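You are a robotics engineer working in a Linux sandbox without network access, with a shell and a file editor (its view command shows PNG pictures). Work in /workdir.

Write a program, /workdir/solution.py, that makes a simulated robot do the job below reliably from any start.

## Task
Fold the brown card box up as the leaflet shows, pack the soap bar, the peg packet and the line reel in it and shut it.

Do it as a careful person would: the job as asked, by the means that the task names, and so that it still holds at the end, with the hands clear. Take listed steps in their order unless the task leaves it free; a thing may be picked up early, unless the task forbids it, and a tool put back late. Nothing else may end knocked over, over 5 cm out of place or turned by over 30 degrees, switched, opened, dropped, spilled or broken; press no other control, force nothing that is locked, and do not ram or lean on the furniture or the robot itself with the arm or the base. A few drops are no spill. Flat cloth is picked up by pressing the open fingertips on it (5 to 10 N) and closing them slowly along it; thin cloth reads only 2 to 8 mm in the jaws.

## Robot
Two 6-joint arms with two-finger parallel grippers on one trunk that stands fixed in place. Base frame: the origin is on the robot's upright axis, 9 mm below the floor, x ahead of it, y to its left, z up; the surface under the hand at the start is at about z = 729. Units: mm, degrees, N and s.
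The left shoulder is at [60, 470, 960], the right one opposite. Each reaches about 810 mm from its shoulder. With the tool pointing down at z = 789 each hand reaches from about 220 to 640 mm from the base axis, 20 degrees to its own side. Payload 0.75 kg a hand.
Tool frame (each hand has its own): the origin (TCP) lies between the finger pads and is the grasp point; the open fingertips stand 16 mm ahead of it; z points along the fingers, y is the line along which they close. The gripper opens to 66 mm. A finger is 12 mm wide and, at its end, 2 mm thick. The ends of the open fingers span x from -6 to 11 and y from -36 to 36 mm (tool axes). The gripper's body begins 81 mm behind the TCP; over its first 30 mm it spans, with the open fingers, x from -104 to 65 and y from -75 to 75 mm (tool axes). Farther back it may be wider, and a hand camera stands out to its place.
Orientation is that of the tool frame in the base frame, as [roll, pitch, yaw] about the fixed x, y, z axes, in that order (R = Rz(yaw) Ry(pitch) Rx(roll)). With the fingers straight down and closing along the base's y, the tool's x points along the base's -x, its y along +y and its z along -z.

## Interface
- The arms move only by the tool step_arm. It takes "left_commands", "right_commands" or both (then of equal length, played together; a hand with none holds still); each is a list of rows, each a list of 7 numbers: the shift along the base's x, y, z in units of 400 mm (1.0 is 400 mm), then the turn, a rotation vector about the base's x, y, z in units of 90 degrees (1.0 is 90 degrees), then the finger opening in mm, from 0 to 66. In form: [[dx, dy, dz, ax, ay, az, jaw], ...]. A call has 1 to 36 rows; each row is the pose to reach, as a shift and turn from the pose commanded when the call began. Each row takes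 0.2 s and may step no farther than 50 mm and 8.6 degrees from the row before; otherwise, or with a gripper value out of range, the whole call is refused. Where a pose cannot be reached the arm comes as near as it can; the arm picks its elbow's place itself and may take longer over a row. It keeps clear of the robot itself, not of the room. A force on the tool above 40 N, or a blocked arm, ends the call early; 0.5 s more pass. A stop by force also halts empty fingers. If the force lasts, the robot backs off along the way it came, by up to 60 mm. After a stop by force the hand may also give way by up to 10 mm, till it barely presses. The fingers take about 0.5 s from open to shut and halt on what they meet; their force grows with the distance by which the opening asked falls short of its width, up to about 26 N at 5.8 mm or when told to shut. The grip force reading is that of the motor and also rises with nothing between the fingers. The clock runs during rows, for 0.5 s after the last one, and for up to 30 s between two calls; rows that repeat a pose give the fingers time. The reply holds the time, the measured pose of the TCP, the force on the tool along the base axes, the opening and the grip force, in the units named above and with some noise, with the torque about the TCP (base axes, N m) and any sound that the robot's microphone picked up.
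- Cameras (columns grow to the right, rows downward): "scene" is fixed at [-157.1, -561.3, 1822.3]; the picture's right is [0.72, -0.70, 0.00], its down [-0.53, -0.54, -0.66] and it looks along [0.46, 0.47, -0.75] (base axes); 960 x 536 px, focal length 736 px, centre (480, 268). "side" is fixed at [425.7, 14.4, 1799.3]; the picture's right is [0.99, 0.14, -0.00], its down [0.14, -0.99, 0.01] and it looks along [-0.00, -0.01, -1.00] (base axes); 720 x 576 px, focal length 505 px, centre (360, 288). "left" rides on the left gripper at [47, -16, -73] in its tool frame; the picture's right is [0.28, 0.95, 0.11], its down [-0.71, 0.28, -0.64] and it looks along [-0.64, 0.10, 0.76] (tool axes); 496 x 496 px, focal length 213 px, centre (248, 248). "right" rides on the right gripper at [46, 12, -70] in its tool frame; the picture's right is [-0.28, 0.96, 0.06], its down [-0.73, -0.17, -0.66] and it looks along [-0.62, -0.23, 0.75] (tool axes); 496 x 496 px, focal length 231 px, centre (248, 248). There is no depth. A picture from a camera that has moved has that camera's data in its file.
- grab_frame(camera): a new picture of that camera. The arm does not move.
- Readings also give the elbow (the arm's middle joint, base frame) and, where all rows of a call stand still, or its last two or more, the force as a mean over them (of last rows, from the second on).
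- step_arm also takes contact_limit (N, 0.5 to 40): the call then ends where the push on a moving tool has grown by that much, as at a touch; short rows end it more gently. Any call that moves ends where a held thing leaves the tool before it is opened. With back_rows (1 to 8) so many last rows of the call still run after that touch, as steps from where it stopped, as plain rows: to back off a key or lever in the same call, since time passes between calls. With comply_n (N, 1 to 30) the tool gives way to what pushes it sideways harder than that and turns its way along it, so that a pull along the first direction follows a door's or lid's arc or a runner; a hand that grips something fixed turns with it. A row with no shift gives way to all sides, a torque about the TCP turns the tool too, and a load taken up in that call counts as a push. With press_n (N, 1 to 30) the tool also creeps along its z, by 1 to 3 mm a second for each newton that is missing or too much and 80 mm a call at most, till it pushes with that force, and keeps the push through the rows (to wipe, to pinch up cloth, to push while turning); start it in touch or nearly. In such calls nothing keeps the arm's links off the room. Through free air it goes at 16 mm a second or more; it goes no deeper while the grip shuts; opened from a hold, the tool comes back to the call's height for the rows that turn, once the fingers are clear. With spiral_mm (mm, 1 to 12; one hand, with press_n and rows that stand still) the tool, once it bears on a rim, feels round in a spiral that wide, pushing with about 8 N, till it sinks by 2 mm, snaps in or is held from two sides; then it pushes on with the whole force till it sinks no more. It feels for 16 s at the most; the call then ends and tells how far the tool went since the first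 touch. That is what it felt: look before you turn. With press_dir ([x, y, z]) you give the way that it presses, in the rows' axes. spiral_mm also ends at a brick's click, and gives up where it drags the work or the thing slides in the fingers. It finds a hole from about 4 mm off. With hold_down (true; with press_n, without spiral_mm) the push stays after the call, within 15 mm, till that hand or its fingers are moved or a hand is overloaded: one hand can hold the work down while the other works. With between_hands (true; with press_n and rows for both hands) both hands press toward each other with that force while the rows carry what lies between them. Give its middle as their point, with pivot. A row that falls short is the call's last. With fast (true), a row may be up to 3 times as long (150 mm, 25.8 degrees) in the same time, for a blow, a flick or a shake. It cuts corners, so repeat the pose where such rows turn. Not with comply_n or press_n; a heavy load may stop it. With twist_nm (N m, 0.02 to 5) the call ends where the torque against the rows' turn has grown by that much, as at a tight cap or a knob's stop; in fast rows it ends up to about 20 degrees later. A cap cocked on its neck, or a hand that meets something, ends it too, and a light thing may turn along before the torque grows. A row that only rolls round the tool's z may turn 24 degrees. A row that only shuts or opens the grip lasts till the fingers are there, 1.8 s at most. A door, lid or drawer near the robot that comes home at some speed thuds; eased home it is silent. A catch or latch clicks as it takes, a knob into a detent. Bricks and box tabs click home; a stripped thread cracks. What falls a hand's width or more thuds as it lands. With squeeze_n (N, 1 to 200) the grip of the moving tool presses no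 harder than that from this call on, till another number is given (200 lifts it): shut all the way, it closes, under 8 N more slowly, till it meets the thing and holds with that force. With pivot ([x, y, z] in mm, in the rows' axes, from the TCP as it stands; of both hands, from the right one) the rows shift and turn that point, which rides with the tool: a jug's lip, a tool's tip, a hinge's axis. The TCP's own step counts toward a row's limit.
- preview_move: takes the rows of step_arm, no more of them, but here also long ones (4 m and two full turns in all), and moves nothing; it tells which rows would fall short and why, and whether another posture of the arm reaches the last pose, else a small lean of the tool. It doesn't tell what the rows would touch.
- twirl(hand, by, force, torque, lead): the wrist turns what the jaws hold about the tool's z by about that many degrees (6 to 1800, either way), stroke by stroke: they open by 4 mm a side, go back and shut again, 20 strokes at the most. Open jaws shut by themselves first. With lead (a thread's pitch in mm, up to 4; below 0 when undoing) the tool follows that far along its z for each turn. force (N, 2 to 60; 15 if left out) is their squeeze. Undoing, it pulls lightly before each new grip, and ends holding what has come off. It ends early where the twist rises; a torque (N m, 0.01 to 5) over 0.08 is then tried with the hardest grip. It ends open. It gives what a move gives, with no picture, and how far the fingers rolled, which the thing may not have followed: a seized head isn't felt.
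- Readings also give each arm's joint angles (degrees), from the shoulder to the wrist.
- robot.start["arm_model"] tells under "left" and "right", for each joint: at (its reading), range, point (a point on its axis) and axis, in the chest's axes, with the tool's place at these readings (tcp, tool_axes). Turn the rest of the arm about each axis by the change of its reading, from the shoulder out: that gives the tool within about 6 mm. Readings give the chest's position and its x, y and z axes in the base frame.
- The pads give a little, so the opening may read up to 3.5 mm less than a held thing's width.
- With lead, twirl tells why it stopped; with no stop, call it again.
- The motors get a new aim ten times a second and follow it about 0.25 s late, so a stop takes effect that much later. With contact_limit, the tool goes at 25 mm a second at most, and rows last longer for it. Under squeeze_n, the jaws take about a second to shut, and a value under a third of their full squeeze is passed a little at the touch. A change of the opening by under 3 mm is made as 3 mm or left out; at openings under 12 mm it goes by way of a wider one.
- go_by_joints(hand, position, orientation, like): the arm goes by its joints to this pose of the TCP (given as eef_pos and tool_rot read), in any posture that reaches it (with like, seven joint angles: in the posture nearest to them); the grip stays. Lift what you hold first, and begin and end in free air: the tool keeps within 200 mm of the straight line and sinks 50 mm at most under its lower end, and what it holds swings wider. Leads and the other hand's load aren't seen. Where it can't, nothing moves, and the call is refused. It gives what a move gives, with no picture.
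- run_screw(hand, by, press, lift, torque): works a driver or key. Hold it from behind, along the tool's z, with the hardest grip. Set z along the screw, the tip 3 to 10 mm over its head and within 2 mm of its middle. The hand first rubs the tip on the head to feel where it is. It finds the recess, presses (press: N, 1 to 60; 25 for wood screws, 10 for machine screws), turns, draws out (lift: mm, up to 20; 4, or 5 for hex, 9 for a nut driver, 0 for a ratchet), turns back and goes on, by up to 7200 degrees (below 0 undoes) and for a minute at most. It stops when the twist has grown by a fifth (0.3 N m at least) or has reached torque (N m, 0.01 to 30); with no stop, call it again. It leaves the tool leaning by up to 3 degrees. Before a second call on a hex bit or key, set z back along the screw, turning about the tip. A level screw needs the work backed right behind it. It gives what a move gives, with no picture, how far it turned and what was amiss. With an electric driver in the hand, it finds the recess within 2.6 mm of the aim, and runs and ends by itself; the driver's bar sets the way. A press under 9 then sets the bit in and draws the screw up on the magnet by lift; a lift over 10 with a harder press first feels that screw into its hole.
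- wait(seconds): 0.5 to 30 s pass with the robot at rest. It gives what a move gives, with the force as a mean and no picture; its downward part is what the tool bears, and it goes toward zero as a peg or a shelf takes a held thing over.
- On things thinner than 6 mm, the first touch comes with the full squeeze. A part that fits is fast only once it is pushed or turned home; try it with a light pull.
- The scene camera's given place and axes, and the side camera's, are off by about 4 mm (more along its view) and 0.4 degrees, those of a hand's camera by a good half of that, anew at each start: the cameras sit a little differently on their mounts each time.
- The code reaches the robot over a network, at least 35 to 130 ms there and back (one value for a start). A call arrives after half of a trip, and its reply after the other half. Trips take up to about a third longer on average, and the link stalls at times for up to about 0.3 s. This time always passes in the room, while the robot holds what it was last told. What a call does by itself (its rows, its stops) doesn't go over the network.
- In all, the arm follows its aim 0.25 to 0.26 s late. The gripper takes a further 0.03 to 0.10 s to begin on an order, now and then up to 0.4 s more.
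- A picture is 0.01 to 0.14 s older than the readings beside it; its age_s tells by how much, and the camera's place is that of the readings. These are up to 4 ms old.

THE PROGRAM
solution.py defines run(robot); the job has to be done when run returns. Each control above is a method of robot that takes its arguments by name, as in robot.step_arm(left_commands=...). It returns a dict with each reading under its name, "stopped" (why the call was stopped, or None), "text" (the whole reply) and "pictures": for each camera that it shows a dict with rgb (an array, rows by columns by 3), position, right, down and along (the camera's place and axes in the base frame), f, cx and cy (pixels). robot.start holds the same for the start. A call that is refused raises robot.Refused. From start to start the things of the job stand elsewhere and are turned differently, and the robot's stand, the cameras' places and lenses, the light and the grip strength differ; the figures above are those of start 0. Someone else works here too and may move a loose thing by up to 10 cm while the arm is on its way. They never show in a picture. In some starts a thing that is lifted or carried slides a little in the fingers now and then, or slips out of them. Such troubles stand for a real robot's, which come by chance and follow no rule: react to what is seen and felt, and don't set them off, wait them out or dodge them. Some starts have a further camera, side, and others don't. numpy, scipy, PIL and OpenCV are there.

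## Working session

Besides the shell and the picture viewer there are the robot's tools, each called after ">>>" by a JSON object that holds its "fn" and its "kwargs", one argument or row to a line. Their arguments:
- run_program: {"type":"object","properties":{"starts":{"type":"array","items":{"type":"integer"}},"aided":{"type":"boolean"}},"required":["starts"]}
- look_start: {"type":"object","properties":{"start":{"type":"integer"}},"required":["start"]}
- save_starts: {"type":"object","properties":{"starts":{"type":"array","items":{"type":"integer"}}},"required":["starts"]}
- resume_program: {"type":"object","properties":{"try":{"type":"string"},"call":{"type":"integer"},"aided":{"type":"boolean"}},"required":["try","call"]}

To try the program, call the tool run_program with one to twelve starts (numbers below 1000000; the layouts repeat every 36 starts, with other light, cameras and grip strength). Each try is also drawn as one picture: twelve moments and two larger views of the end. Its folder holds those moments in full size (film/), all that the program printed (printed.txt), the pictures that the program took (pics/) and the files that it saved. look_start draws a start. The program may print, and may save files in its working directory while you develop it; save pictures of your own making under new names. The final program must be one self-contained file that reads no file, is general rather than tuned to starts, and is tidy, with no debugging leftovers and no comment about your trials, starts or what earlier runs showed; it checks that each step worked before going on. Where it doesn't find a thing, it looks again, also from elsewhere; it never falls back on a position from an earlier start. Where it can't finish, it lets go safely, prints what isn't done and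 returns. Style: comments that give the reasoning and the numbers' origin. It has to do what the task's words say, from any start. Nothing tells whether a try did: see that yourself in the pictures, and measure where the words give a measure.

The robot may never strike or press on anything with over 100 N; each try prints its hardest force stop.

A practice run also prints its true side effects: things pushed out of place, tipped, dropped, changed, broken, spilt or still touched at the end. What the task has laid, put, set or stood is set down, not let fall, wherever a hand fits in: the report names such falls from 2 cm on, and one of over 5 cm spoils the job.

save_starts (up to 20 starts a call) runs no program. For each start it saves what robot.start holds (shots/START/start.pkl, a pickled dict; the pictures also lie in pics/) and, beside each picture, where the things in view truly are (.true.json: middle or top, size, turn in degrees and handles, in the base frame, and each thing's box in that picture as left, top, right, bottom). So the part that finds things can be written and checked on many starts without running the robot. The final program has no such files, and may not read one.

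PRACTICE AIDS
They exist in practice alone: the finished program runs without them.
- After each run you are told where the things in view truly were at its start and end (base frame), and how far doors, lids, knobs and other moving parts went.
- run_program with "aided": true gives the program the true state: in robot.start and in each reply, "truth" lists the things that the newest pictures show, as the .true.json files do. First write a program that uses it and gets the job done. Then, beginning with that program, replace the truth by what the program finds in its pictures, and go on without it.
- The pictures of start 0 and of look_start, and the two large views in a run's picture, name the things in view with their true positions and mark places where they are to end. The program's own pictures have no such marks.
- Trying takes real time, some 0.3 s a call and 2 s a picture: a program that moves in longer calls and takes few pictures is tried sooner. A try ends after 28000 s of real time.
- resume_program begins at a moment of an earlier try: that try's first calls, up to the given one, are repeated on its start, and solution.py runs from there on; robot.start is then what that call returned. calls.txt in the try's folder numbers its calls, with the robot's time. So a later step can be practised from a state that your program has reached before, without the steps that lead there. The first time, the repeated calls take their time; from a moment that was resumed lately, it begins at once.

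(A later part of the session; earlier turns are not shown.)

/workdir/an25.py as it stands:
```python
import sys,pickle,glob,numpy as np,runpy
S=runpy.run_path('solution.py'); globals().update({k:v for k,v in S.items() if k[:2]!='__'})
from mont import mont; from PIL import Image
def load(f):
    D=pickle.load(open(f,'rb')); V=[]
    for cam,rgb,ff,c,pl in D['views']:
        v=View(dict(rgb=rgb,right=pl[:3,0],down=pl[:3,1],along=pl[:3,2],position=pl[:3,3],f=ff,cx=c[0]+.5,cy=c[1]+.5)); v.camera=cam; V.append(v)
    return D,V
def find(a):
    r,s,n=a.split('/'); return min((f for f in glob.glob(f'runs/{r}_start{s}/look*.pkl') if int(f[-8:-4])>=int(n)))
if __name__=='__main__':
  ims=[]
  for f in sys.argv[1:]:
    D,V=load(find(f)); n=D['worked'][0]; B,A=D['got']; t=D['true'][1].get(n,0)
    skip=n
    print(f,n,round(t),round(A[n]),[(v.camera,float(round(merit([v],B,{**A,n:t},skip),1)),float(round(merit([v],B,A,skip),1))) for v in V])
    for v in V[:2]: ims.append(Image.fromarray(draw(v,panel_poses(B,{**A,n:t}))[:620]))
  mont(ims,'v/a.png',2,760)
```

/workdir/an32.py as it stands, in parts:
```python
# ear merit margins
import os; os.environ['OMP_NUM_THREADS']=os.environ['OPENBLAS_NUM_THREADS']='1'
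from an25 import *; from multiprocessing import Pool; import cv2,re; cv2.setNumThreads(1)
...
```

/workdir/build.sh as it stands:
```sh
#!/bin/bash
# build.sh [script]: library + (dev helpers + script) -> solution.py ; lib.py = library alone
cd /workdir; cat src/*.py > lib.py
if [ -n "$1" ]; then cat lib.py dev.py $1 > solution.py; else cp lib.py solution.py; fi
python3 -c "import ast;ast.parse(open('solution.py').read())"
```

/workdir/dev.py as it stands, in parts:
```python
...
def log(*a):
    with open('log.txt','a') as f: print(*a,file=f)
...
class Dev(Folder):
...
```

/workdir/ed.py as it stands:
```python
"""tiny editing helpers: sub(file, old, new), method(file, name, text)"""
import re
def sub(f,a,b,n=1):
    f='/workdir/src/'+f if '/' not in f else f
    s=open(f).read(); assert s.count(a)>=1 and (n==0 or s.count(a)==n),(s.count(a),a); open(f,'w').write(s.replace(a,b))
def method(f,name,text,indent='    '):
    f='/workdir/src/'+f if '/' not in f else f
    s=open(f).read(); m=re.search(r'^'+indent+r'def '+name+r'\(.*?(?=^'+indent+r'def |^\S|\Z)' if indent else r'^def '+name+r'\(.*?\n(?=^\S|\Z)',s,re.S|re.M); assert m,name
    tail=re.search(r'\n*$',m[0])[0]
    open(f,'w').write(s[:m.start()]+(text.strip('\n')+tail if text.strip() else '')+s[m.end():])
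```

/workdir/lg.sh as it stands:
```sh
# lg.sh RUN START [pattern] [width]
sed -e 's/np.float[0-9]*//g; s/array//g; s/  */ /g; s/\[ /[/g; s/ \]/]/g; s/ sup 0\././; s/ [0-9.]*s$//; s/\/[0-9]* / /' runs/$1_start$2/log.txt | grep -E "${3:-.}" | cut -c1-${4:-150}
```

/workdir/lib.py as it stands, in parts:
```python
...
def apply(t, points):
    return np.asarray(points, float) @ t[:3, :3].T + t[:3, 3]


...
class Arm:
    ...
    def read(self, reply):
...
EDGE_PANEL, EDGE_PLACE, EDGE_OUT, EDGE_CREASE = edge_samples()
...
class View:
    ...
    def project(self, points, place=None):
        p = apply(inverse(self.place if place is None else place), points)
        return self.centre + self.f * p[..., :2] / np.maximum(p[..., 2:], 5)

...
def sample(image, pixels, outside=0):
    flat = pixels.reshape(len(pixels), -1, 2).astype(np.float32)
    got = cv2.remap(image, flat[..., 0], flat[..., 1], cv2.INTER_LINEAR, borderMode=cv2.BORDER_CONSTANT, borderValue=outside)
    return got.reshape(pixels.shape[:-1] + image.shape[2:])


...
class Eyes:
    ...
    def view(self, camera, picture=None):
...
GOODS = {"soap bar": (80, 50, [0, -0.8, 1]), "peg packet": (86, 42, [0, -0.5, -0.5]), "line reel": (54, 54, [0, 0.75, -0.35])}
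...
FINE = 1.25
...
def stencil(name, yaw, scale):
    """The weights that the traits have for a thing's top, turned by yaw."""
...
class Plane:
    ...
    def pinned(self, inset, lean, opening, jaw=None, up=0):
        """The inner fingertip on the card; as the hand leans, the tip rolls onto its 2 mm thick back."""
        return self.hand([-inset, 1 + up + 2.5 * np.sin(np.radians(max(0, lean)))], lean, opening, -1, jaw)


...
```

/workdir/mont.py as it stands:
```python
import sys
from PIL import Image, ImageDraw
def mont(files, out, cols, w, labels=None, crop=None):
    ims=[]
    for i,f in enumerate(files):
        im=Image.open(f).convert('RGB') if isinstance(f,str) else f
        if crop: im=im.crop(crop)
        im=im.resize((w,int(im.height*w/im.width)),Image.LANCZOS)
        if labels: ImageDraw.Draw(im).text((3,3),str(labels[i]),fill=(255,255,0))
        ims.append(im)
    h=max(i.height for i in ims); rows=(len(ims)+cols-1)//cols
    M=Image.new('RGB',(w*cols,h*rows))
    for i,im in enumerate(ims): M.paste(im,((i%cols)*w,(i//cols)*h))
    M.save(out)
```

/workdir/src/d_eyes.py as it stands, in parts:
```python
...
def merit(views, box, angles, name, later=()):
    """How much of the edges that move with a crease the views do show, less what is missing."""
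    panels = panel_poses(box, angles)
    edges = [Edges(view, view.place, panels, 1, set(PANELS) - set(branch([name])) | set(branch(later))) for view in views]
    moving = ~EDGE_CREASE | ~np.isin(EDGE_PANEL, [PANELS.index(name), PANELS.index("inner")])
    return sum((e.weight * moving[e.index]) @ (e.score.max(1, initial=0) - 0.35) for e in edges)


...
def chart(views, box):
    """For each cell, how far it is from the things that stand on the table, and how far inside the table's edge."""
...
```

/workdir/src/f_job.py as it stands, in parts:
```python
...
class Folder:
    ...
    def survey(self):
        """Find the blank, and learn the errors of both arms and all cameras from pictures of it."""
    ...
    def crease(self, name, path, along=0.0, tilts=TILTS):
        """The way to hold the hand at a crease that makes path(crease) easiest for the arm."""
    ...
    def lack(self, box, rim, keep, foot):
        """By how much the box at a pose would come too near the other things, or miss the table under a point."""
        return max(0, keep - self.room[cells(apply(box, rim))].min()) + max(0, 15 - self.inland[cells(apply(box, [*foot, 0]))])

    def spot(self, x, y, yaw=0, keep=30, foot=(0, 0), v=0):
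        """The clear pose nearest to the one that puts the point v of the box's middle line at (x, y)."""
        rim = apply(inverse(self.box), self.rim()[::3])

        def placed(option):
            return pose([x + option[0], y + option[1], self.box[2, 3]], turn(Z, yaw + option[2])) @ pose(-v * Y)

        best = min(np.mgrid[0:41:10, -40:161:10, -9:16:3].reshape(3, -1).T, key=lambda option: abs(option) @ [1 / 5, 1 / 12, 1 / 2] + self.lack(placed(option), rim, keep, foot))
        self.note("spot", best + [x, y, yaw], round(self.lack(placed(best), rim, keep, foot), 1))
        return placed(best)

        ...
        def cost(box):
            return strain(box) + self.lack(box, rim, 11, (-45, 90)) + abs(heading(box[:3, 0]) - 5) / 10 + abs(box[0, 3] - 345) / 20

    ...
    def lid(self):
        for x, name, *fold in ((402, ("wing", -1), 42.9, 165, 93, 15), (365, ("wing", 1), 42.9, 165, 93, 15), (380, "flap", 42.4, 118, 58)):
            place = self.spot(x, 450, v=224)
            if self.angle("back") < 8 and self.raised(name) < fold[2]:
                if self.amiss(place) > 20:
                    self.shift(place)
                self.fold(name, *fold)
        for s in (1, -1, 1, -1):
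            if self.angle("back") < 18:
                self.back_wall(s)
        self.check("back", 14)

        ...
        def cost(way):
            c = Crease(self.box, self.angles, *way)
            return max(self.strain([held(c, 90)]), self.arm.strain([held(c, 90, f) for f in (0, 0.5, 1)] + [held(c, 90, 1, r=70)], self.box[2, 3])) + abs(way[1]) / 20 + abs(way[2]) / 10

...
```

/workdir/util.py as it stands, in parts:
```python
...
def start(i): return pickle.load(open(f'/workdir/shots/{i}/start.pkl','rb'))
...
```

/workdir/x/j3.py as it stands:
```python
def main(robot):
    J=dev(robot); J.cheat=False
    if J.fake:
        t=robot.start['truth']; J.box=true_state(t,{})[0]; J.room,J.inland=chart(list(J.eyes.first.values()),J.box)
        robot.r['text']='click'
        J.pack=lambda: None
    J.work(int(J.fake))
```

```bash
cd /workdir && cat > /tmp/e.py <<'E'
import sys; sys.path.insert(0,'/workdir')
from ed import *
sub('d_eyes.py','''PANELS.index("inner")])
    return sum''','''PANELS.index("inner")])
    moving &= abs(EDGE_PLACE[:, 0]) != 99.7
    return sum''')
sub('f_job.py','''        best = min(np.mgrid[0:41:10, -40:161:10, -9:16:3].reshape(3, -1).T, key=lambda option: abs(option) @ [1 / 5, 1 / 12, 1 / 2] + self.lack(placed(option), rim, keep, foot))
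''','''        def cost(option):
            box = placed(option)
            lever = np.linalg.norm((apply(box, [*foot, 0]) - self.hands.left.shoulder)[:2])
            return abs(option) @ [1 / 5, 1 / 12, 1 / 2] + self.lack(box, rim, keep, foot) + max(0, 285 - lever) / 2

        best = min(np.mgrid[0:61:10, -40:161:10, -9:16:3].reshape(3, -1).T, key=cost)
''')
sub('f_job.py','''        for x, name, *fold in ((402, ("wing", -1), 42.9, 165, 93, 15), (365, ("wing", 1), 42.9, 165, 93, 15), (380, "flap", 42.4, 118, 58)):
            place = self.spot(x, 450, v=224)
''','''        for x, y, foot, name, *fold in ((402, 330, (-140, 239), ("wing", -1), 42.9, 165, 93, 15), (365, 450, (140, 239), ("wing", 1), 42.9, 165, 93, 15), (380, 450, (0, 356), "flap", 42.4, 118, 58)):
            place = self.spot(x, y, foot=foot, v=224)
''')
E
python3 /tmp/e.py; ./build.sh x/j3.py; cat > an33.py <<'E'
from an25 import *
import types
S['Dev'].note=lambda s,*a: setattr(s,'last',a)
for f in sorted(glob.glob('runs/12[38]_start*/survey.pkl')):
    D,V=load(f); st=pickle.load(open('shots/0/start.pkl','rb'))
    J=Dev(types.SimpleNamespace(start=st)); J.box=D['box']; J.room,J.inland=chart(V,J.box)
    J.angles={"front":90,"top":86,"inner":93,**{n:90 for s in (-1,1) for n in (("side",s),("ear",s,-1),("ear",s,1))}}
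    J.box=J.spot(402,330,foot=(-140,239),v=224); o=J.last
    r=np.linalg.norm((apply(J.box,[-81,239,0])-J.arm.shoulder)[:2])
    cs=[J.crease(('wing',-1),lambda c:[c.pinned(11,l,46) for l in np.linspace(0,top,7)],15,(0,)).cost for top in (48,42,36,28)]
    print(f[14:-11],int(f[14:-11])%36,o[1],o[2],round(r),np.round(cs),end=' | ')
E
python3 an33.py | sed 's/  */ /g'; for s in 123 236 385 46; do sh lg.sh 128 $s . 140 | grep -B4 -E ' top \[' | grep -E "^ in| top \[" | head -6 | sed 's/P .*\] o/o/' | cut -c1-90; echo; done
```

```text
111 3 [432 290 0] 0 335 [3. 3. 3. 3.] | 149 5 [432 290 0] 0 335 [3. 3. 3. 3.] | 187 7 [442 300 0] 0 339 [2. 2. 2. 2.] | 224 8 [432 290 0] 0 335 [3. 3. 3. 3.] | 261 9 [452 390 0] 0 318 [5. 5. 5. 5.] | 299 11 [432 290 0] 0 335 [5. 5. 5. 5.] | 338 14 [442 350 0] 0.7 319 [5. 5. 5. 5.] | 36 0 [422 290 6] 0 329 [3. 3. 3. 3.] | 379 19 [452 320 0] 0 339 [4. 4. 4. 4.] | 423 27 [462 350 0] 0 338 [5. 5. 5. 5.] | 463 31 [432 290 0] 0 335 [6. 6. 6. 6.] | 74 2 [432 290 0] 0 335 [5. 5. 5. 5.] | 123 15 [432 290 0] 0 335 [5. 5. 5. 5.] | 160 16 [452 320 0] 0 339 [3. 3. 3. 3.] | 198 18 [432 290 0] 0 335 [4. 4. 4. 4.] | 236 20 [402 290 15] 9.4 320 [5. 5. 5. 5.] | 274 22 [452 320 0] 0 339 [3. 3. 3. 3.] | 311 23 [432 290 0] 0 335 [5. 5. 5. 5.] | 348 24 [432 290 0] 0 335 [3. 3. 3. 3.] | 385 25 [432 290 0] 0 335 [3. 3. 3. 3.] | 422 26 [442 300 0] 0 339 [3. 3. 3. 3.] | 46 10 [412 310 15] 0 317 [5. 5. 5. 5.] | 460 28 [422 320 15] 0 321 [4. 4. 4. 4.] | 85 13 [432 290 0] 0 335 [5. 5. 5. 5.] |  in -3.1,2.1 out 55.3,-0.9 (-0.9) o 58.5 g 0.0 
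 in -3.8,2.5 out 30.1,38.7 (52.1) o 49.6 g 0.0 top=2 inner=6 
341 t677 top [378.5 319.] 0.0 top=8 inner=6 | err 0.8 top+4 inner-6.71
 in -5.9,1.6 out 52.9,-0.7 (-0.7) o 58.8 g 8.6 
 in -2.4,3.5 out 33.5,39.7 (49.9) o 51.0 g 3.8 top=35 inner=31 
359 t707 top [376.9 322.6] -0.1 top=15 inner=13 | err 0.9 top+12 inner-13.67 0.5s BAD

 in -3.9,3.2 out 55.0,-0.1 (-0.1) o 58.9 g 0.2 
 in -2.8,3.7 out 31.3,39.4 (51.5) o 49.3 g 0.1 top=2 inner=0 
368 t722 top [375.3 316.8] 0.1 top=3 | err 0.9.76
 in -3.3,2.9 out 55.2,-0.1 (-0.1) o 58.6 g 0.1 
 in -2.5,4.3 out 33.7,42.7 (51.8) o 52.8 g 4.5 top=34 inner=20 
389 t754 top [373.1 322.4] 0.4 top=15 inner=6 | err 0.6 top+6 inner-6.75

 in -2.8,2.5 out 56.1,-0.5 (-0.5) o 59.0 g 0.6 
 in -3.1,2.6 out 31.0,38.7 (51.3) o 49.7 g 0.0 top=2 inner=4 
350 t692 top [380.4 321.7] -0.0 top=9 inner=4 | err 0.8 inner-4.74
 in -6.9,1.9 out 53.3,-0.3 (-0.3) o 60.3 g 8.4 
 in -3.3,3.2 out 34.2,39.9 (49.4) o 52.4 g 5.4 top=42 inner=22 
368 t722 top [378.1 325.8] 0.1 top=21 inner=9 | err 1.0 top+8 inner-9.72 0.6s BAD

 in -4.4,2.2 out 54.4,-1.0 (-1.1) o 58.8 g 0.3 
 in -3.3,3.3 out 33.1,41.5 (51.4) o 52.8 g 4.5 top=36 inner=15 
358 t700 top [376.7 315.4] 0.6 top=16 | err 0.2.75
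 in -9.0,1.8 out 51.8,-0.6 (-0.7) o 60.9 g 8.3 
 in -5.1,3.4 out 30.0,40.8 (53.6) o 51.3 g 4.7 top=57 inner=13 
376 t730 top [375.8 322.4] 0.4 top=30 | err 0.3.71
```

```bash
cd /workdir && python3 - <<'E'
import re,glob
for f in sorted(glob.glob('runs/12[38]_start*/log.txt')):
    L=open(f).read().split('\n'); o=[]; on=False
    for l in L:
        m=re.match(r'\d+ t\d+ (soap|peg |line) (\w+) fit ([\d.]+)',l)
        if m: o.append(f'{m[1][0]}{m[2][:1].upper()}{float(m[3]):.1f}'); on=True
        elif on and 'MOVE' in l: o.append('<'+l[18:60]+'>')
    print(f[5:-8].replace('_start','/'),*o)
E
```

```text
123/111 sS2.0 sR2.2 sL1.8 sL1.6 pS2.1 pR2.3 pL2.8 pL2.7 lS2.4 lR2.5 lL2.5 lL1.6 sL1.6 pL2.9 lL1.6
123/149 sS1.7 sR2.2 sL2.0 sL1.4 pS2.2 pR2.4 pL2.8 pL3.1 lS2.0 lR2.2 lL2.0 lL2.0 lL2.0 lL2.1 sL1.3 pL3.1 lL2.1
123/187 sS0.7 sS2.5 sR2.4 sL2.3 sL1.4 pS1.5 pS2.1 pR2.5 pL3.2 pL2.7 lS1.9 lR2.3 lL2.1 lL2.1 sL1.4 pL2.8 lL2.2
123/224 sS1.2 sS1.0 sR0.9 sR0.9 sR1.7 sR1.8 sL1.4 sL1.1 sL1.1 sL1.7 pS2.1 pR2.3 pL3.3 pL3.2 lS2.0 lR2.3 lL2.6 lL2.2 sL1.8 pL3.3 lL2.2
123/261
123/299 sS1.3 sS2.0 sR1.9 sL2.1 sL1.3 pS1.5 pS2.5 pR2.4 pL3.0 pL2.2 lS1.8 lR2.4 lL2.1 lL1.9 sL1.5 pL2.1 lL1.8
123/338 sS1.2 sS2.1 sR1.8 sL1.9 sL1.4 pS1.8 pR1.9 pL3.0 pL2.7 lS1.6 lS2.2 lL2.0 lL1.6 sL1.5 pL2.5 lL1.6
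123/36 sS1.1 sS1.8 sR1.6 sL1.4 sL1.2 pS1.7 pR2.2 pR2.5 pL2.8 pL3.1 lS2.0 lR2.6 lL2.7 lL2.5 sL1.4 pL3.1 lL2.5
123/379 sS1.7 sR2.2 sL1.9 sL1.1 pS1.5 pS2.0 pR2.3 pL2.7 pL2.7 lS1.0 lS2.1 lR2.1 lL1.9 lL1.6 sL1.1 pL2.6 lL1.6
123/423 sS2.4 sR2.6 sL1.9 sL1.7 pS2.1 pR2.6 pL3.3 pL3.2 lS2.2 lR2.7 lL2.5 lL2.3 sL1.7 pL3.2 lL2.3
123/463 sS1.8 sR1.9 sL1.3 sL1.3 sL1.4 pS2.2 pR2.5 pL3.1 pL2.7 lS2.2 lR2.4 lL2.4 lL1.8 sL1.4 pL2.7 lL1.9
123/74 sS1.1 sS1.8 sR2.4 sL1.2 sL1.4 pS1.4 pS2.1 pR2.5 pL2.9 pL2.1 lS1.9 lR2.9 lL2.6 lL1.9 sL1.2 pL2.0 lL1.9
128/123 sS2.2 sR2.7 sL1.2 sL0.7 sS1.1 sR1.3 sR1.0 sR1.0 sL1.0 sL0.8 sR1.4 sL1.2 sL1.8 pS2.3 pR2.6 pL3.3 pL2.6 lS2.1 lR2.5 lL2.5 lL1.8 sL1.7 pL2.7 lL1.8
128/160 sS1.6 sR2.0 sL1.6 sL1.0 sL1.6 sL1.6 pS2.2 pR2.4 pL3.3 pL3.1 lS1.7 lR2.3 lL2.4 lL1.9 sL1.6 pL2.8 lL1.9
128/198 sS1.6 sR2.1 sL1.8 sL1.1 pS1.0 pR2.5 pR2.5 pL3.0 pL2.2 lS0.5 lR2.6 lR2.8 lL2.2 lL1.5 sL0.9 sS1.1 sR1.0 sR1.0 sR0.9 sL1.2 sL1.0 sL0.9 sS1.1 sR1.0 sR1.0 sR0.9 sL1.2 sL1.0 sL0.9 sS1.1 sR1.0 sR1.0 sR0.9 sL1.2 sL1.0 sL0.9 pL2.2 lL1.5
128/236 sS1.9 sR2.2 sL1.7 sL1.3 pS1.4 pR2.2 pR2.1 pR2.4 pL3.0 pL2.2 lS1.9 lR2.3 lL2.5 lL1.5 sL1.1 pL2.1 lL1.5
128/274 sS1.0 sR2.0 sL1.9 sL1.5 pS1.0 pR2.2 pL2.3 pL2.8 lS0.7 lR2.2 lR2.2 lL2.4 lL2.2 sL1.6 pL2.9 lL2.1
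128/311 sS1.9 sR2.2 sL1.7 sL1.5 pS1.8 pR2.5 pL3.0 pL3.1 lS2.1 lR2.5 lL2.5 lL2.1 sL1.7 pL3.1 lL2.1
128/348 sS1.6 sR2.1 sL1.6 sL1.5 pS2.0 pR2.5 pL3.2 pL2.9 pL3.2 pL2.7 lS2.0 lR2.5 lL2.4 lL1.7 sL1.4 pL2.6 lL1.7
128/385 sS1.2 sR2.1 sR2.3 sL1.4 sL1.2 sL1.4 sL1.4 pS1.6 pR2.6 pL2.9 pL3.1 lS1.8 lR2.6 lL2.6 lL2.6 sL1.5 pL3.1 lL2.5
128/422 sS2.1 sR2.2 sL2.2 sL1.5 pS2.0 pR2.3 pL2.9 pL3.1 lS2.2 lR2.4 lL2.0 lL2.3 sL1.4 pL3.1 lL2.3
128/46 sS2.1 sR2.1 sL1.7 sL1.4 pS2.4 pR2.3 pR1.6 pR2.4 pL3.2 pL3.2 lS2.4 lR2.2 lL2.9 lL2.5 sL1.6 pL3.2 lL2.6
128/460 sS1.3 sR2.2 sR2.3 sL2.2 sL1.5 pS1.5 pR2.4 pR2.6 pL3.0 pL3.2 lS1.1 lR2.4 lR2.6 lL2.2 lL2.3 sL1.7 pL3.2 lL2.3
128/85 sS1.2 sR1.7 sR2.0 sL1.6 sL1.3 pS1.5 pR2.2 pR2.4 pL2.6 pL2.5 lS1.7 lR2.3 lL2.3 lL1.6 sL1.5 pL2.6 lL1.6
```

```bash
cd /workdir && for a in "128 123" "123 224" "128 385" "128 160" "123 463"; do echo == $a; sh lg.sh $a 'soap (left|right)' 80 | sed 's/ t[0-9]* soap//' | head -13; done; echo 198;  sh lg.sh 128 198 'soap left' 80 | sed 's/ t[0-9]* soap//'| sed -n '2,5p'; sh lg.sh 123 149 'line left' 80;  sh lg.sh 128 348 'peg left' 80; ls runs/128_start123/pics | tail -4; ls an*.py | tr '\n' ' '
```

```text
== 128 123
840 right fit 2.71 [372. -240.] 75 | err [0.8 -1.1] 1 w-2
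855 left fit 1.20 [310. 1.] 51 | err [-1.3 -1.] 0 w-5
866 left fit 0.71 [379. 66.] 3 | err [66.3 146.2] -48 w+1
871 right fit 1.27 [314. -80.] 51 | err [1.7 -0.2] 0 w-2
873 right fit 1.00 [838. -379.] 0 | err [526.1 -297.7] -51 w-5
875 right fit 0.96 [508. -204.] 6 | err [195.7 -123.5] -45 w-5
878 left fit 0.98 [509. -191.] 132 | err [196.9 -111.] 81 w-5
880 left fit 0.84 [684. -71.] 72 | err [371.7 9.4] 21 w-2
883 right fit 1.38 [312. -81.] 51 | err [0.4 -1.5] 0 w-5
898 left fit 1.19 [309. 1.] 57 | err [-1.5 0.] 1 w-2
912 left fit 1.83 [352. 182.] 0 | err [2. 2.3] -1 w-5
986 left fit 1.73 [352. 182.] 0 | err [2. 2.3] -1 w-5
== 123 224
899 right fit 0.87 [682. 168.] 75 | err [410.6 524.] 83 w+0
901 right fit 0.87 [709. -131.] 6 | err [435.8 225.1] 14 w+0
903 right fit 1.67 [276. -358.] 171 | err [2.5 0.4] -1 w-3
905 right fit 1.80 [276. -359.] 171 | err [2.5 -0.9] -1 w-3
918 left fit 1.40 [308. 2.] 156 | err [-1. 0.2] 0 w-3
929 left fit 1.06 [370. -46.] 156 | err [-1.6 1.3] -1 w-3
931 left fit 1.07 [368. -45.] 156 | err [-4.1 2.5] -1 w-3
945 left fit 1.71 [351. 205.] 0 | err [1.6 -0.3] -1 w-3
1018 left fit 1.82 [351. 205.] 0 | err [1.6 -0.3] -1 w-3
== 128 385
837 right fit 2.12 [399. -325.] 54 | err [-0.1 1.3] -1 w-1
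839 right fit 2.27 [398. -328.] 54 | err [-1.4 -1.2] -1 w-4
854 left fit 1.45 [312. 0.] 45 | err [0.9 -1.6] 1 w-1
865 left fit 1.17 [239. 51.] 42 | err [-0.8 -2.3] 0 w-4
868 left fit 1.37 [240. 54.] 42 | err [0.5 0.2] 0 w-1
880 left fit 1.40 [343. 189.] 3 | err [2.5 -1.] 1 w-4
954 left fit 1.54 [343. 189.] 3 | err [2.5 -1.] 1 w-4
== 128 160
801 right fit 2.04 [549. -104.] 42 | err [-2.2 -3.] 0 w-2
816 left fit 1.59 [311. 5.] 18 | err [-1.6 0.7] 0 w-2
827 left fit 0.99 [366. 72.] 15 | err [-2.7 -4.8] 0 w-2
829 left fit 1.63 [369. 78.] 15 | err [-0.3 0.2] 0 w-2
842 left fit 1.55 [350. 198.] 0 | err [2.1 1.6] -1 w-2
915 left fit 1.60 [350. 198.] 0 | err [2.1 1.6] -1 w-2
== 123 463
814 right fit 1.91 [615. -226.] 159 | err [-15.6 3.7] 0 w-4
830 left fit 1.32 [328. -10.] 147 | err [1.9 -1.] -1 w-4
832 left fit 1.26 [328. -10.] 147 | err [1.9 -1.] -1 w-4
844 left fit 1.37 [350. 199.] 3 | err [3.6 -0.7] 1 w-4
923 left fit 1.42 [349. 202.] 0 | err [2.4 1.8] -2 w-4
198
785 left fit 1.09 [349. 191.] 0 | err [2.4 -0.2] -1 w-4
862 left fit 0.89 [349. 192.] 177 | err [2.4 1.] -4 w-4
874 left fit 1.22 [348. 191.] 0 | err [1.4 -0.] -1 w-1
876 left fit 1.00 [350. 188.] 3 | err [3.9 -3.8] 2 w-4
953 t1811 line left fit 2.05 [309. 2.] 0 | err [-1.6 0.9] 68 w+1
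964 t1832 line left fit 1.96 [301. 69.] 0 | err [-1.2 1.1] 1 w+1
966 t1835 line left fit 2.02 [301. 69.] 0 | err [-1.2 1.1] 1 w+1
980 t1861 line left fit 2.10 [431. 189.] 0 | err [-0.4 0.6] 2 w+1
992 t1877 line left fit 2.15 [430. 189.] 0 | err [-1.7 0.6] 2 w+1
804 t1606 peg left fit 3.18 [310. 1.] 90 | err [0.4 1.3] -1 w-0
815 t1626 peg left fit 2.90 [286. -70.] 90 | err [0.2 2.2] 0 w-0
817 t1629 peg left fit 3.24 [286. -70.] 90 | err [0.2 2.2] 0 w-0
832 t1663 peg left fit 2.70 [377. 265.] 0 | err [2.6 1.6] 0 w-3
877 t1753 peg left fit 2.61 [377. 264.] 0 | err [2.5 0.4] 0 w-3
989_scene.json
989_scene.png
992_right.json
992_right.png
an1.py an10.py an11.py an12.py an13.py an14.py an15.py an16.py an17.py an18.py an19.py an2.py an20.py an21.py an22.py an23.py an24.py an25.py an26.py an27.py an28.py an29.py an3.py an30.py an31.py an32.py an33.py an4.py an5.py an6.py an7.py an8.py an9.py 
```

```bash
cd /workdir && cat runs/128_start123/pics/912_left.json | tr -d ' \n' | cut -c1-400; echo; ls runs/128_start123/pics | grep -E "^91[0-9]"; cat > an34.py <<'E'
import os; os.environ['OMP_NUM_THREADS']=os.environ['OPENBLAS_NUM_THREADS']='1'
from an25 import *; import json,re
def pic(d,n,cam):
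    f=[p for k in (n,n+1,n-1) for p in glob.glob(f'{d}/pics/{k}_{cam}.png')][0]
    j=json.load(open(f[:-3]+'json')); j['rgb']=np.array(Image.open(f).convert('RGB')); return View(j)
def cases(name='soap'):
    for g in sorted(glob.glob('runs/12[38]_start*/log.txt')):
        d=g[:-8]; z=pickle.load(open(d+'/survey.pkl','rb'))['box'][2,3]
        for l in open(g):
            m=re.match(r'(\d+) t\d+ '+name+r' +(left|right) fit ([\d.]+) \[ *(\S+) +(\S+) *\] \S+ \| err \[ *(\S+) +(\S+) *\]',l)
            if m and abs(float(m[6]))+abs(float(m[7]))<25: yield d,int(m[1]),m[2],float(m[3]),np.array([float(m[4]),float(m[5]),z+23])
if __name__=='__main__':
    C=sorted(cases(),key=lambda c:c[3]); ims=[]; seen=set()
    for d,n,cam,fit,p in C:
        if (d,round(p[1]/30)) in seen: continue
        seen.add((d,round(p[1]/30)))
        v=pic(d,n,cam); im=v.rgb[:330].copy(); cv2.putText(im,f'{d[5:]} {n} {fit}',(5,20),0,.6,(255,255,255),2); ims.append(Image.fromarray(im))
        if len(ims)==9: break
    mont(ims,'v/a.png',3,420)
E
python3 an34.py
```

```text
912_right.json
912_right.png
914_right.json
914_right.png
916_right.json
916_right.png
919_left.json
919_left.pngcat: runs/128_start123/pics/912_left.json: No such file or directory
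Traceback (most recent call last):
  File "/workdir/an34.py", line 17, in <module>
    v=pic(d,n,cam); im=v.rgb[:330].copy(); cv2.putText(im,f'{d[5:]} {n} {fit}',(5,20),0,.6,(255,255,255),2); ims.append(Image.fromarray(im))
  File "/workdir/an34.py", line 4, in pic
    f=[p for k in (n,n+1,n-1) for p in glob.glob(f'{d}/pics/{k}_{cam}.png')][0]
      ~~~~~~~~~~~~~~~~~~~~~~~~~~~~~~~~~~~~~~~~~~~~~~~~~~~~~~~~~~~~~~~~~~~~~~^^^
IndexError: list index out of range
```

View /workdir/v/a.png

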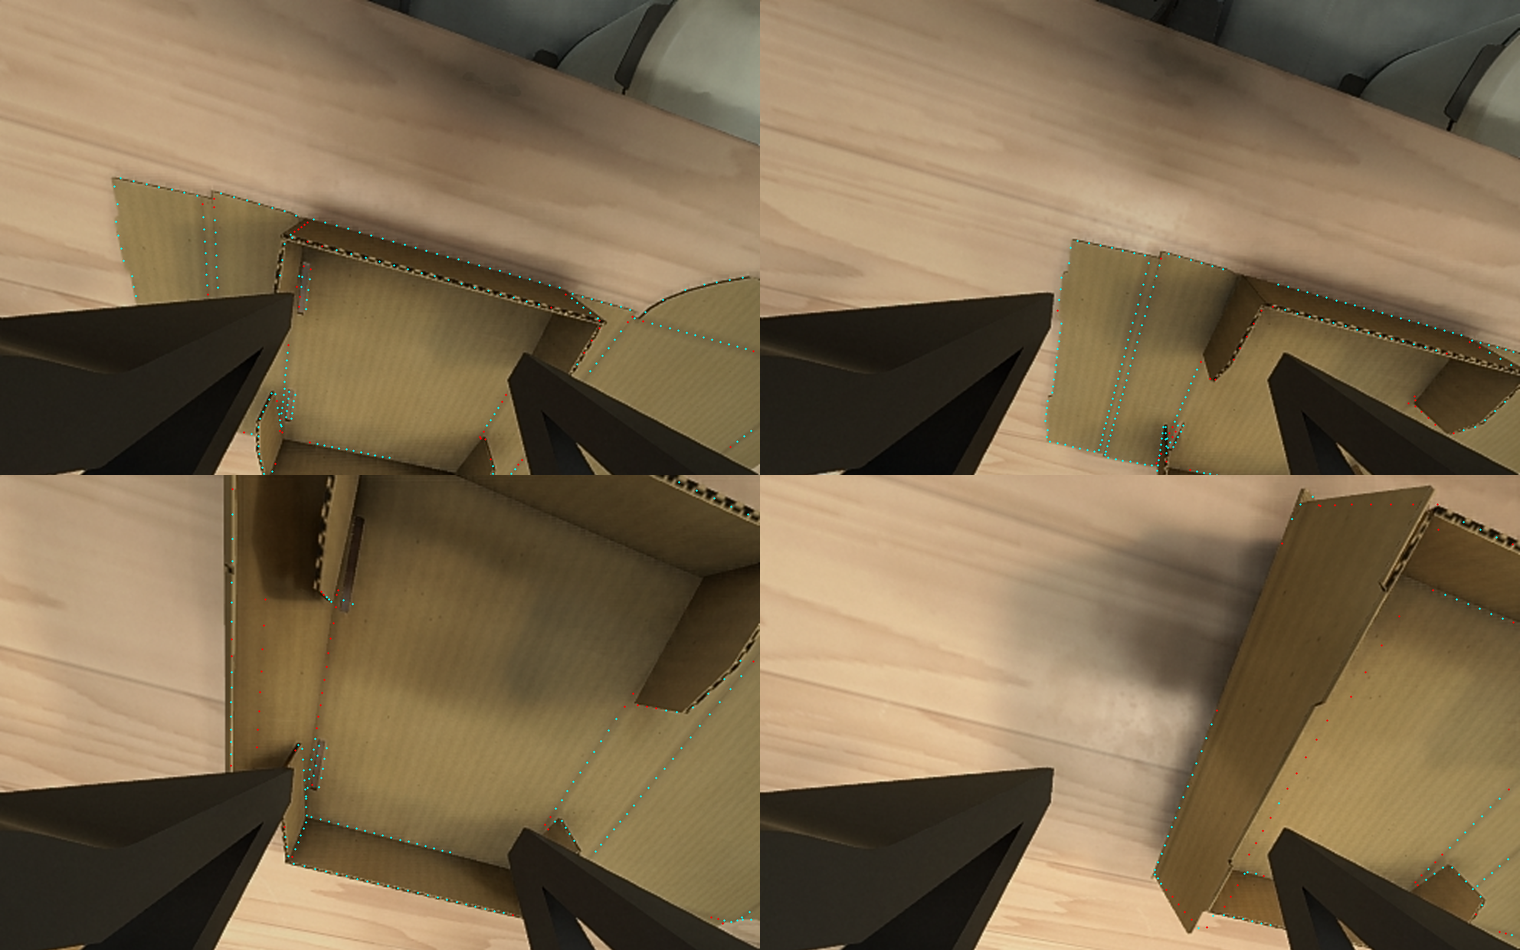

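```bash
cd /workdir && python3 - <<'E'
s=open('an34.py').read()
s=s.replace("""    f=[p for k in (n,n+1,n-1) for p in glob.glob(f'{d}/pics/{k}_{cam}.png')][0]
""","""    G=[int(l.split()[0]) for l in open(d+'/calls.txt') if 'grab_frame' in l]
    P=sorted((p for p in glob.glob(d+'/pics/*.png')),key=lambda p:int(p.split('/')[-1].split('_')[0]))[-len(G):]
    f=P[G.index(n+1)]; assert cam in f,(f,cam)
""")
open('an34.py','w').write(s)
E
python3 an34.py && echo drawn
```

```text
drawn
```

View /workdir/v/a.png

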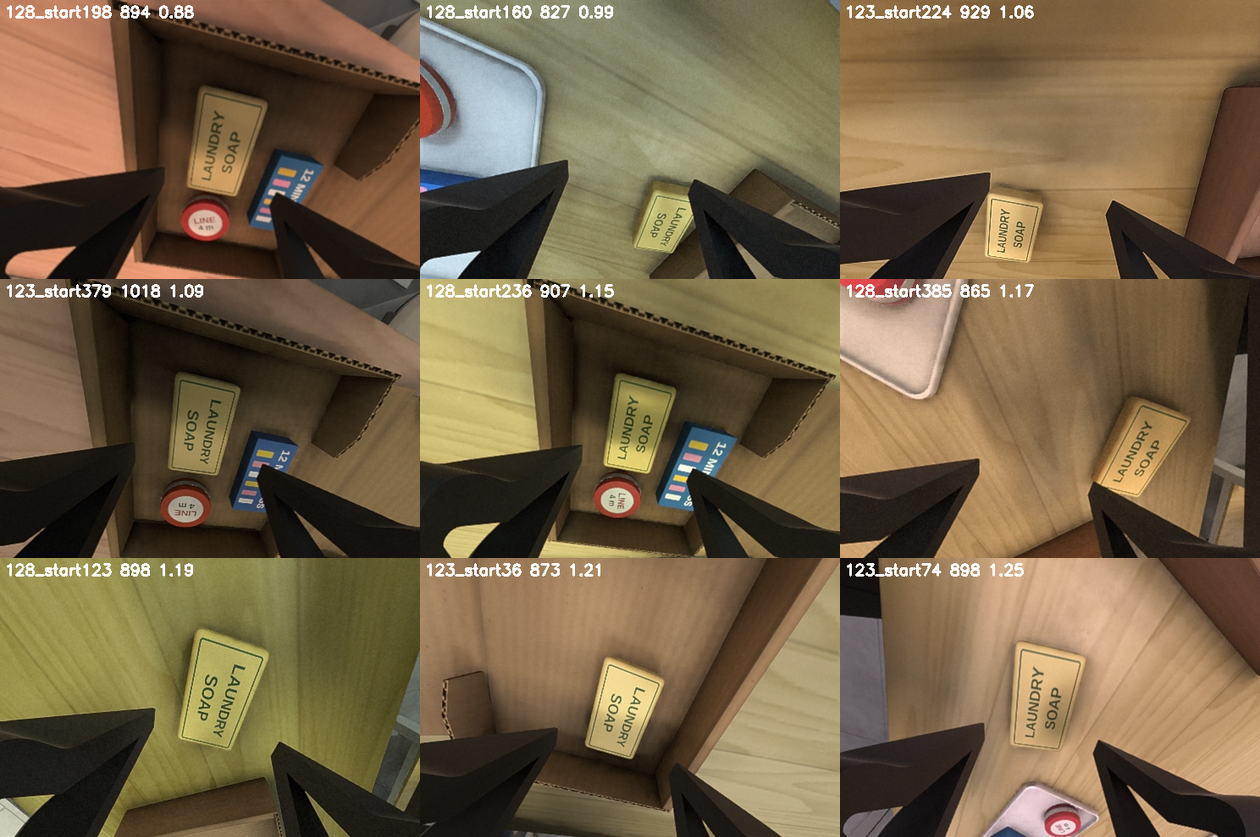

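```bash
cd /workdir && cat > an35.py <<'E'
from an34 import *; from multiprocessing import Pool; cv2.setNumThreads(1)
FULL={'soap':'soap bar','peg':'peg packet','line':'line reel'}
def traits2(view,grid,hue,mode):
    pixels = view.project(grid)
    tones = cv2.GaussianBlur(sample(cv2.GaussianBlur(view.tones, (0, 0), 0.7), pixels), (0, 0), 0.6)
    seen = 1 - cv2.dilate(sample(view.dark, pixels, 1), np.ones((5, 5), np.uint8)).astype(np.float32)
    inpic = 1 - cv2.dilate(sample(0*view.dark, pixels, 1), np.ones((5, 5), np.uint8)).astype(np.float32)
    gx, gy = np.gradient(tones / np.float32([0.03, 0.012, 0.02]), axis=(0, 1))
    xx, xy, yy = [cv2.GaussianBlur((a * b).sum(2), (0, 0), 0.7) for a, b in ((gx, gx), (gx, gy), (gy, gy))]
    colour = tones @ np.float32(hue)
    colour -= cv2.blur(colour * seen, (121, 121)) / (cv2.blur(seen, (121, 121)) + 0.01)
    a, b, c = [cv2.blur(m * seen, (7, 7)) for m in (xx, xy, yy)]
    busy = a + c - np.hypot(a - c, 2 * b); e=inpic if mode else seen
    return np.dstack([(xx - yy) / (xx + yy + 3)*e, 2 * xy / (xx + yy + 3)*e, colour*seen, busy / (busy + 3)*seen])
VAR=[(0,[1,1,1,1]),(1,[1,1,1,1]),(1,[1,1,1,2]),(1,[1,1,.6,2]),(0,[1,1,.6,2])]
def one(c):
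    name,(d,n,cam,fit,centre)=c; name=FULL[name]; v=pic(d,n,cam); reach=300
    steps = np.arange(-reach - 60, reach + 60.1, FINE)
    grid = np.stack(np.meshgrid(steps, steps, 0, indexing="ij"), -1)[:, :, 0] + centre
    r=np.linalg.norm((grid-centre)[48:-48,48:-48],axis=2); out=[]
    for mode,w in VAR:
        maps=traits2(v,grid,GOODS[name][2],mode)*np.float32(w)
        M=np.max([cv2.matchTemplate(maps,stencil(name,y,sc),cv2.TM_CCORR) for y in range(0,180,180 if name=='line reel' else 8) for sc in (.97,)],0)
        out.append([M[r<35].max(),M[(r>60)&(r<130)].max(),M[r>60].max()])
    return out
if __name__=='__main__':
  np.set_printoptions(precision=2)
  for name in FULL:
    C=[(name,c) for c in sorted(cases(name),key=lambda c:c[3])]; C=C if name=='soap' else C[:15]+C[15::4]
    R=np.array(Pool(2).map(one,C))
    for k,v in enumerate(VAR): print(name,len(C),v,'true',np.percentile(R[:,k,0],[0,10,50]),'false near',np.percentile(R[:,k,1],[50,100]),'far',np.percentile(R[:,k,2],[50,100]),'margin',np.sort(R[:,k,0]-R[:,k,2])[:3])
E
time python3 an35.py
```

```text
soap 115 (0, [1, 1, 1, 1]) true [0.78 1.06 1.49] false near [0.57 1.02] far [0.63 1.07] margin [0.16 0.16 0.17]
soap 115 (1, [1, 1, 1, 1]) true [0.78 1.3  1.64] false near [0.63 1.02] far [0.68 1.07] margin [0.11 0.16 0.22]
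soap 115 (1, [1, 1, 1, 2]) true [1.11 1.53 1.98] false near [0.81 1.4 ] far [0.9  1.43] margin [0.25 0.35 0.39]
soap 115 (1, [1, 1, 0.6, 2]) true [1.1  1.44 1.77] false near [0.72 1.41] far [0.84 1.41] margin [0.11 0.12 0.12]
soap 115 (0, [1, 1, 0.6, 2]) true [1.03 1.26 1.61] false near [0.64 1.4 ] far [0.69 1.4 ] margin [-0.02 -0.01  0.  ]
peg 37 (0, [1, 1, 1, 1]) true [1.32 1.58 2.16] false near [0.74 0.95] far [0.76 0.95] margin [0.71 0.74 0.82]
peg 37 (1, [1, 1, 1, 1]) true [1.36 1.58 2.49] false near [0.76 0.95] far [0.78 0.95] margin [0.65 0.74 0.82]
peg 37 (1, [1, 1, 1, 2]) true [1.63 1.97 2.92] false near [1.07 1.31] far [1.07 1.31] margin [0.8  0.94 0.96]
peg 37 (1, [1, 1, 0.6, 2]) true [1.33 1.77 2.4 ] false near [1.09 1.3 ] far [1.09 1.3 ] margin [0.55 0.83 0.86]
peg 37 (0, [1, 1, 0.6, 2]) true [1.34 1.77 2.11] false near [1.05 1.3 ] far [1.06 1.3 ] margin [0.57 0.73 0.76]
line 36 (0, [1, 1, 1, 1]) true [1.31 1.44 1.83] false near [0.7  0.88] far [0.7  0.88] margin [0.59 0.59 0.78]
line 36 (1, [1, 1, 1, 1]) true [1.31 1.78 2.07] false near [0.86 1.04] far [0.86 1.04] margin [0.82 0.82 0.83]
line 36 (1, [1, 1, 1, 2]) true [1.63 2.25 2.49] false near [1.27 1.47] far [1.27 1.47] margin [0.84 0.84 0.86]
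line 36 (1, [1, 1, 0.6, 2]) true [1.59 2.03 2.18] false near [1.27 1.41] far [1.27 1.41] margin [0.67 0.67 0.68]
line 36 (0, [1, 1, 0.6, 2]) true [1.5  1.57 1.94] false near [1.11 1.26] far [1.11 1.26] margin [0.35 0.36 0.47]
real	9m16.189s
user	16m47.045s
sys	0m6.521s
```

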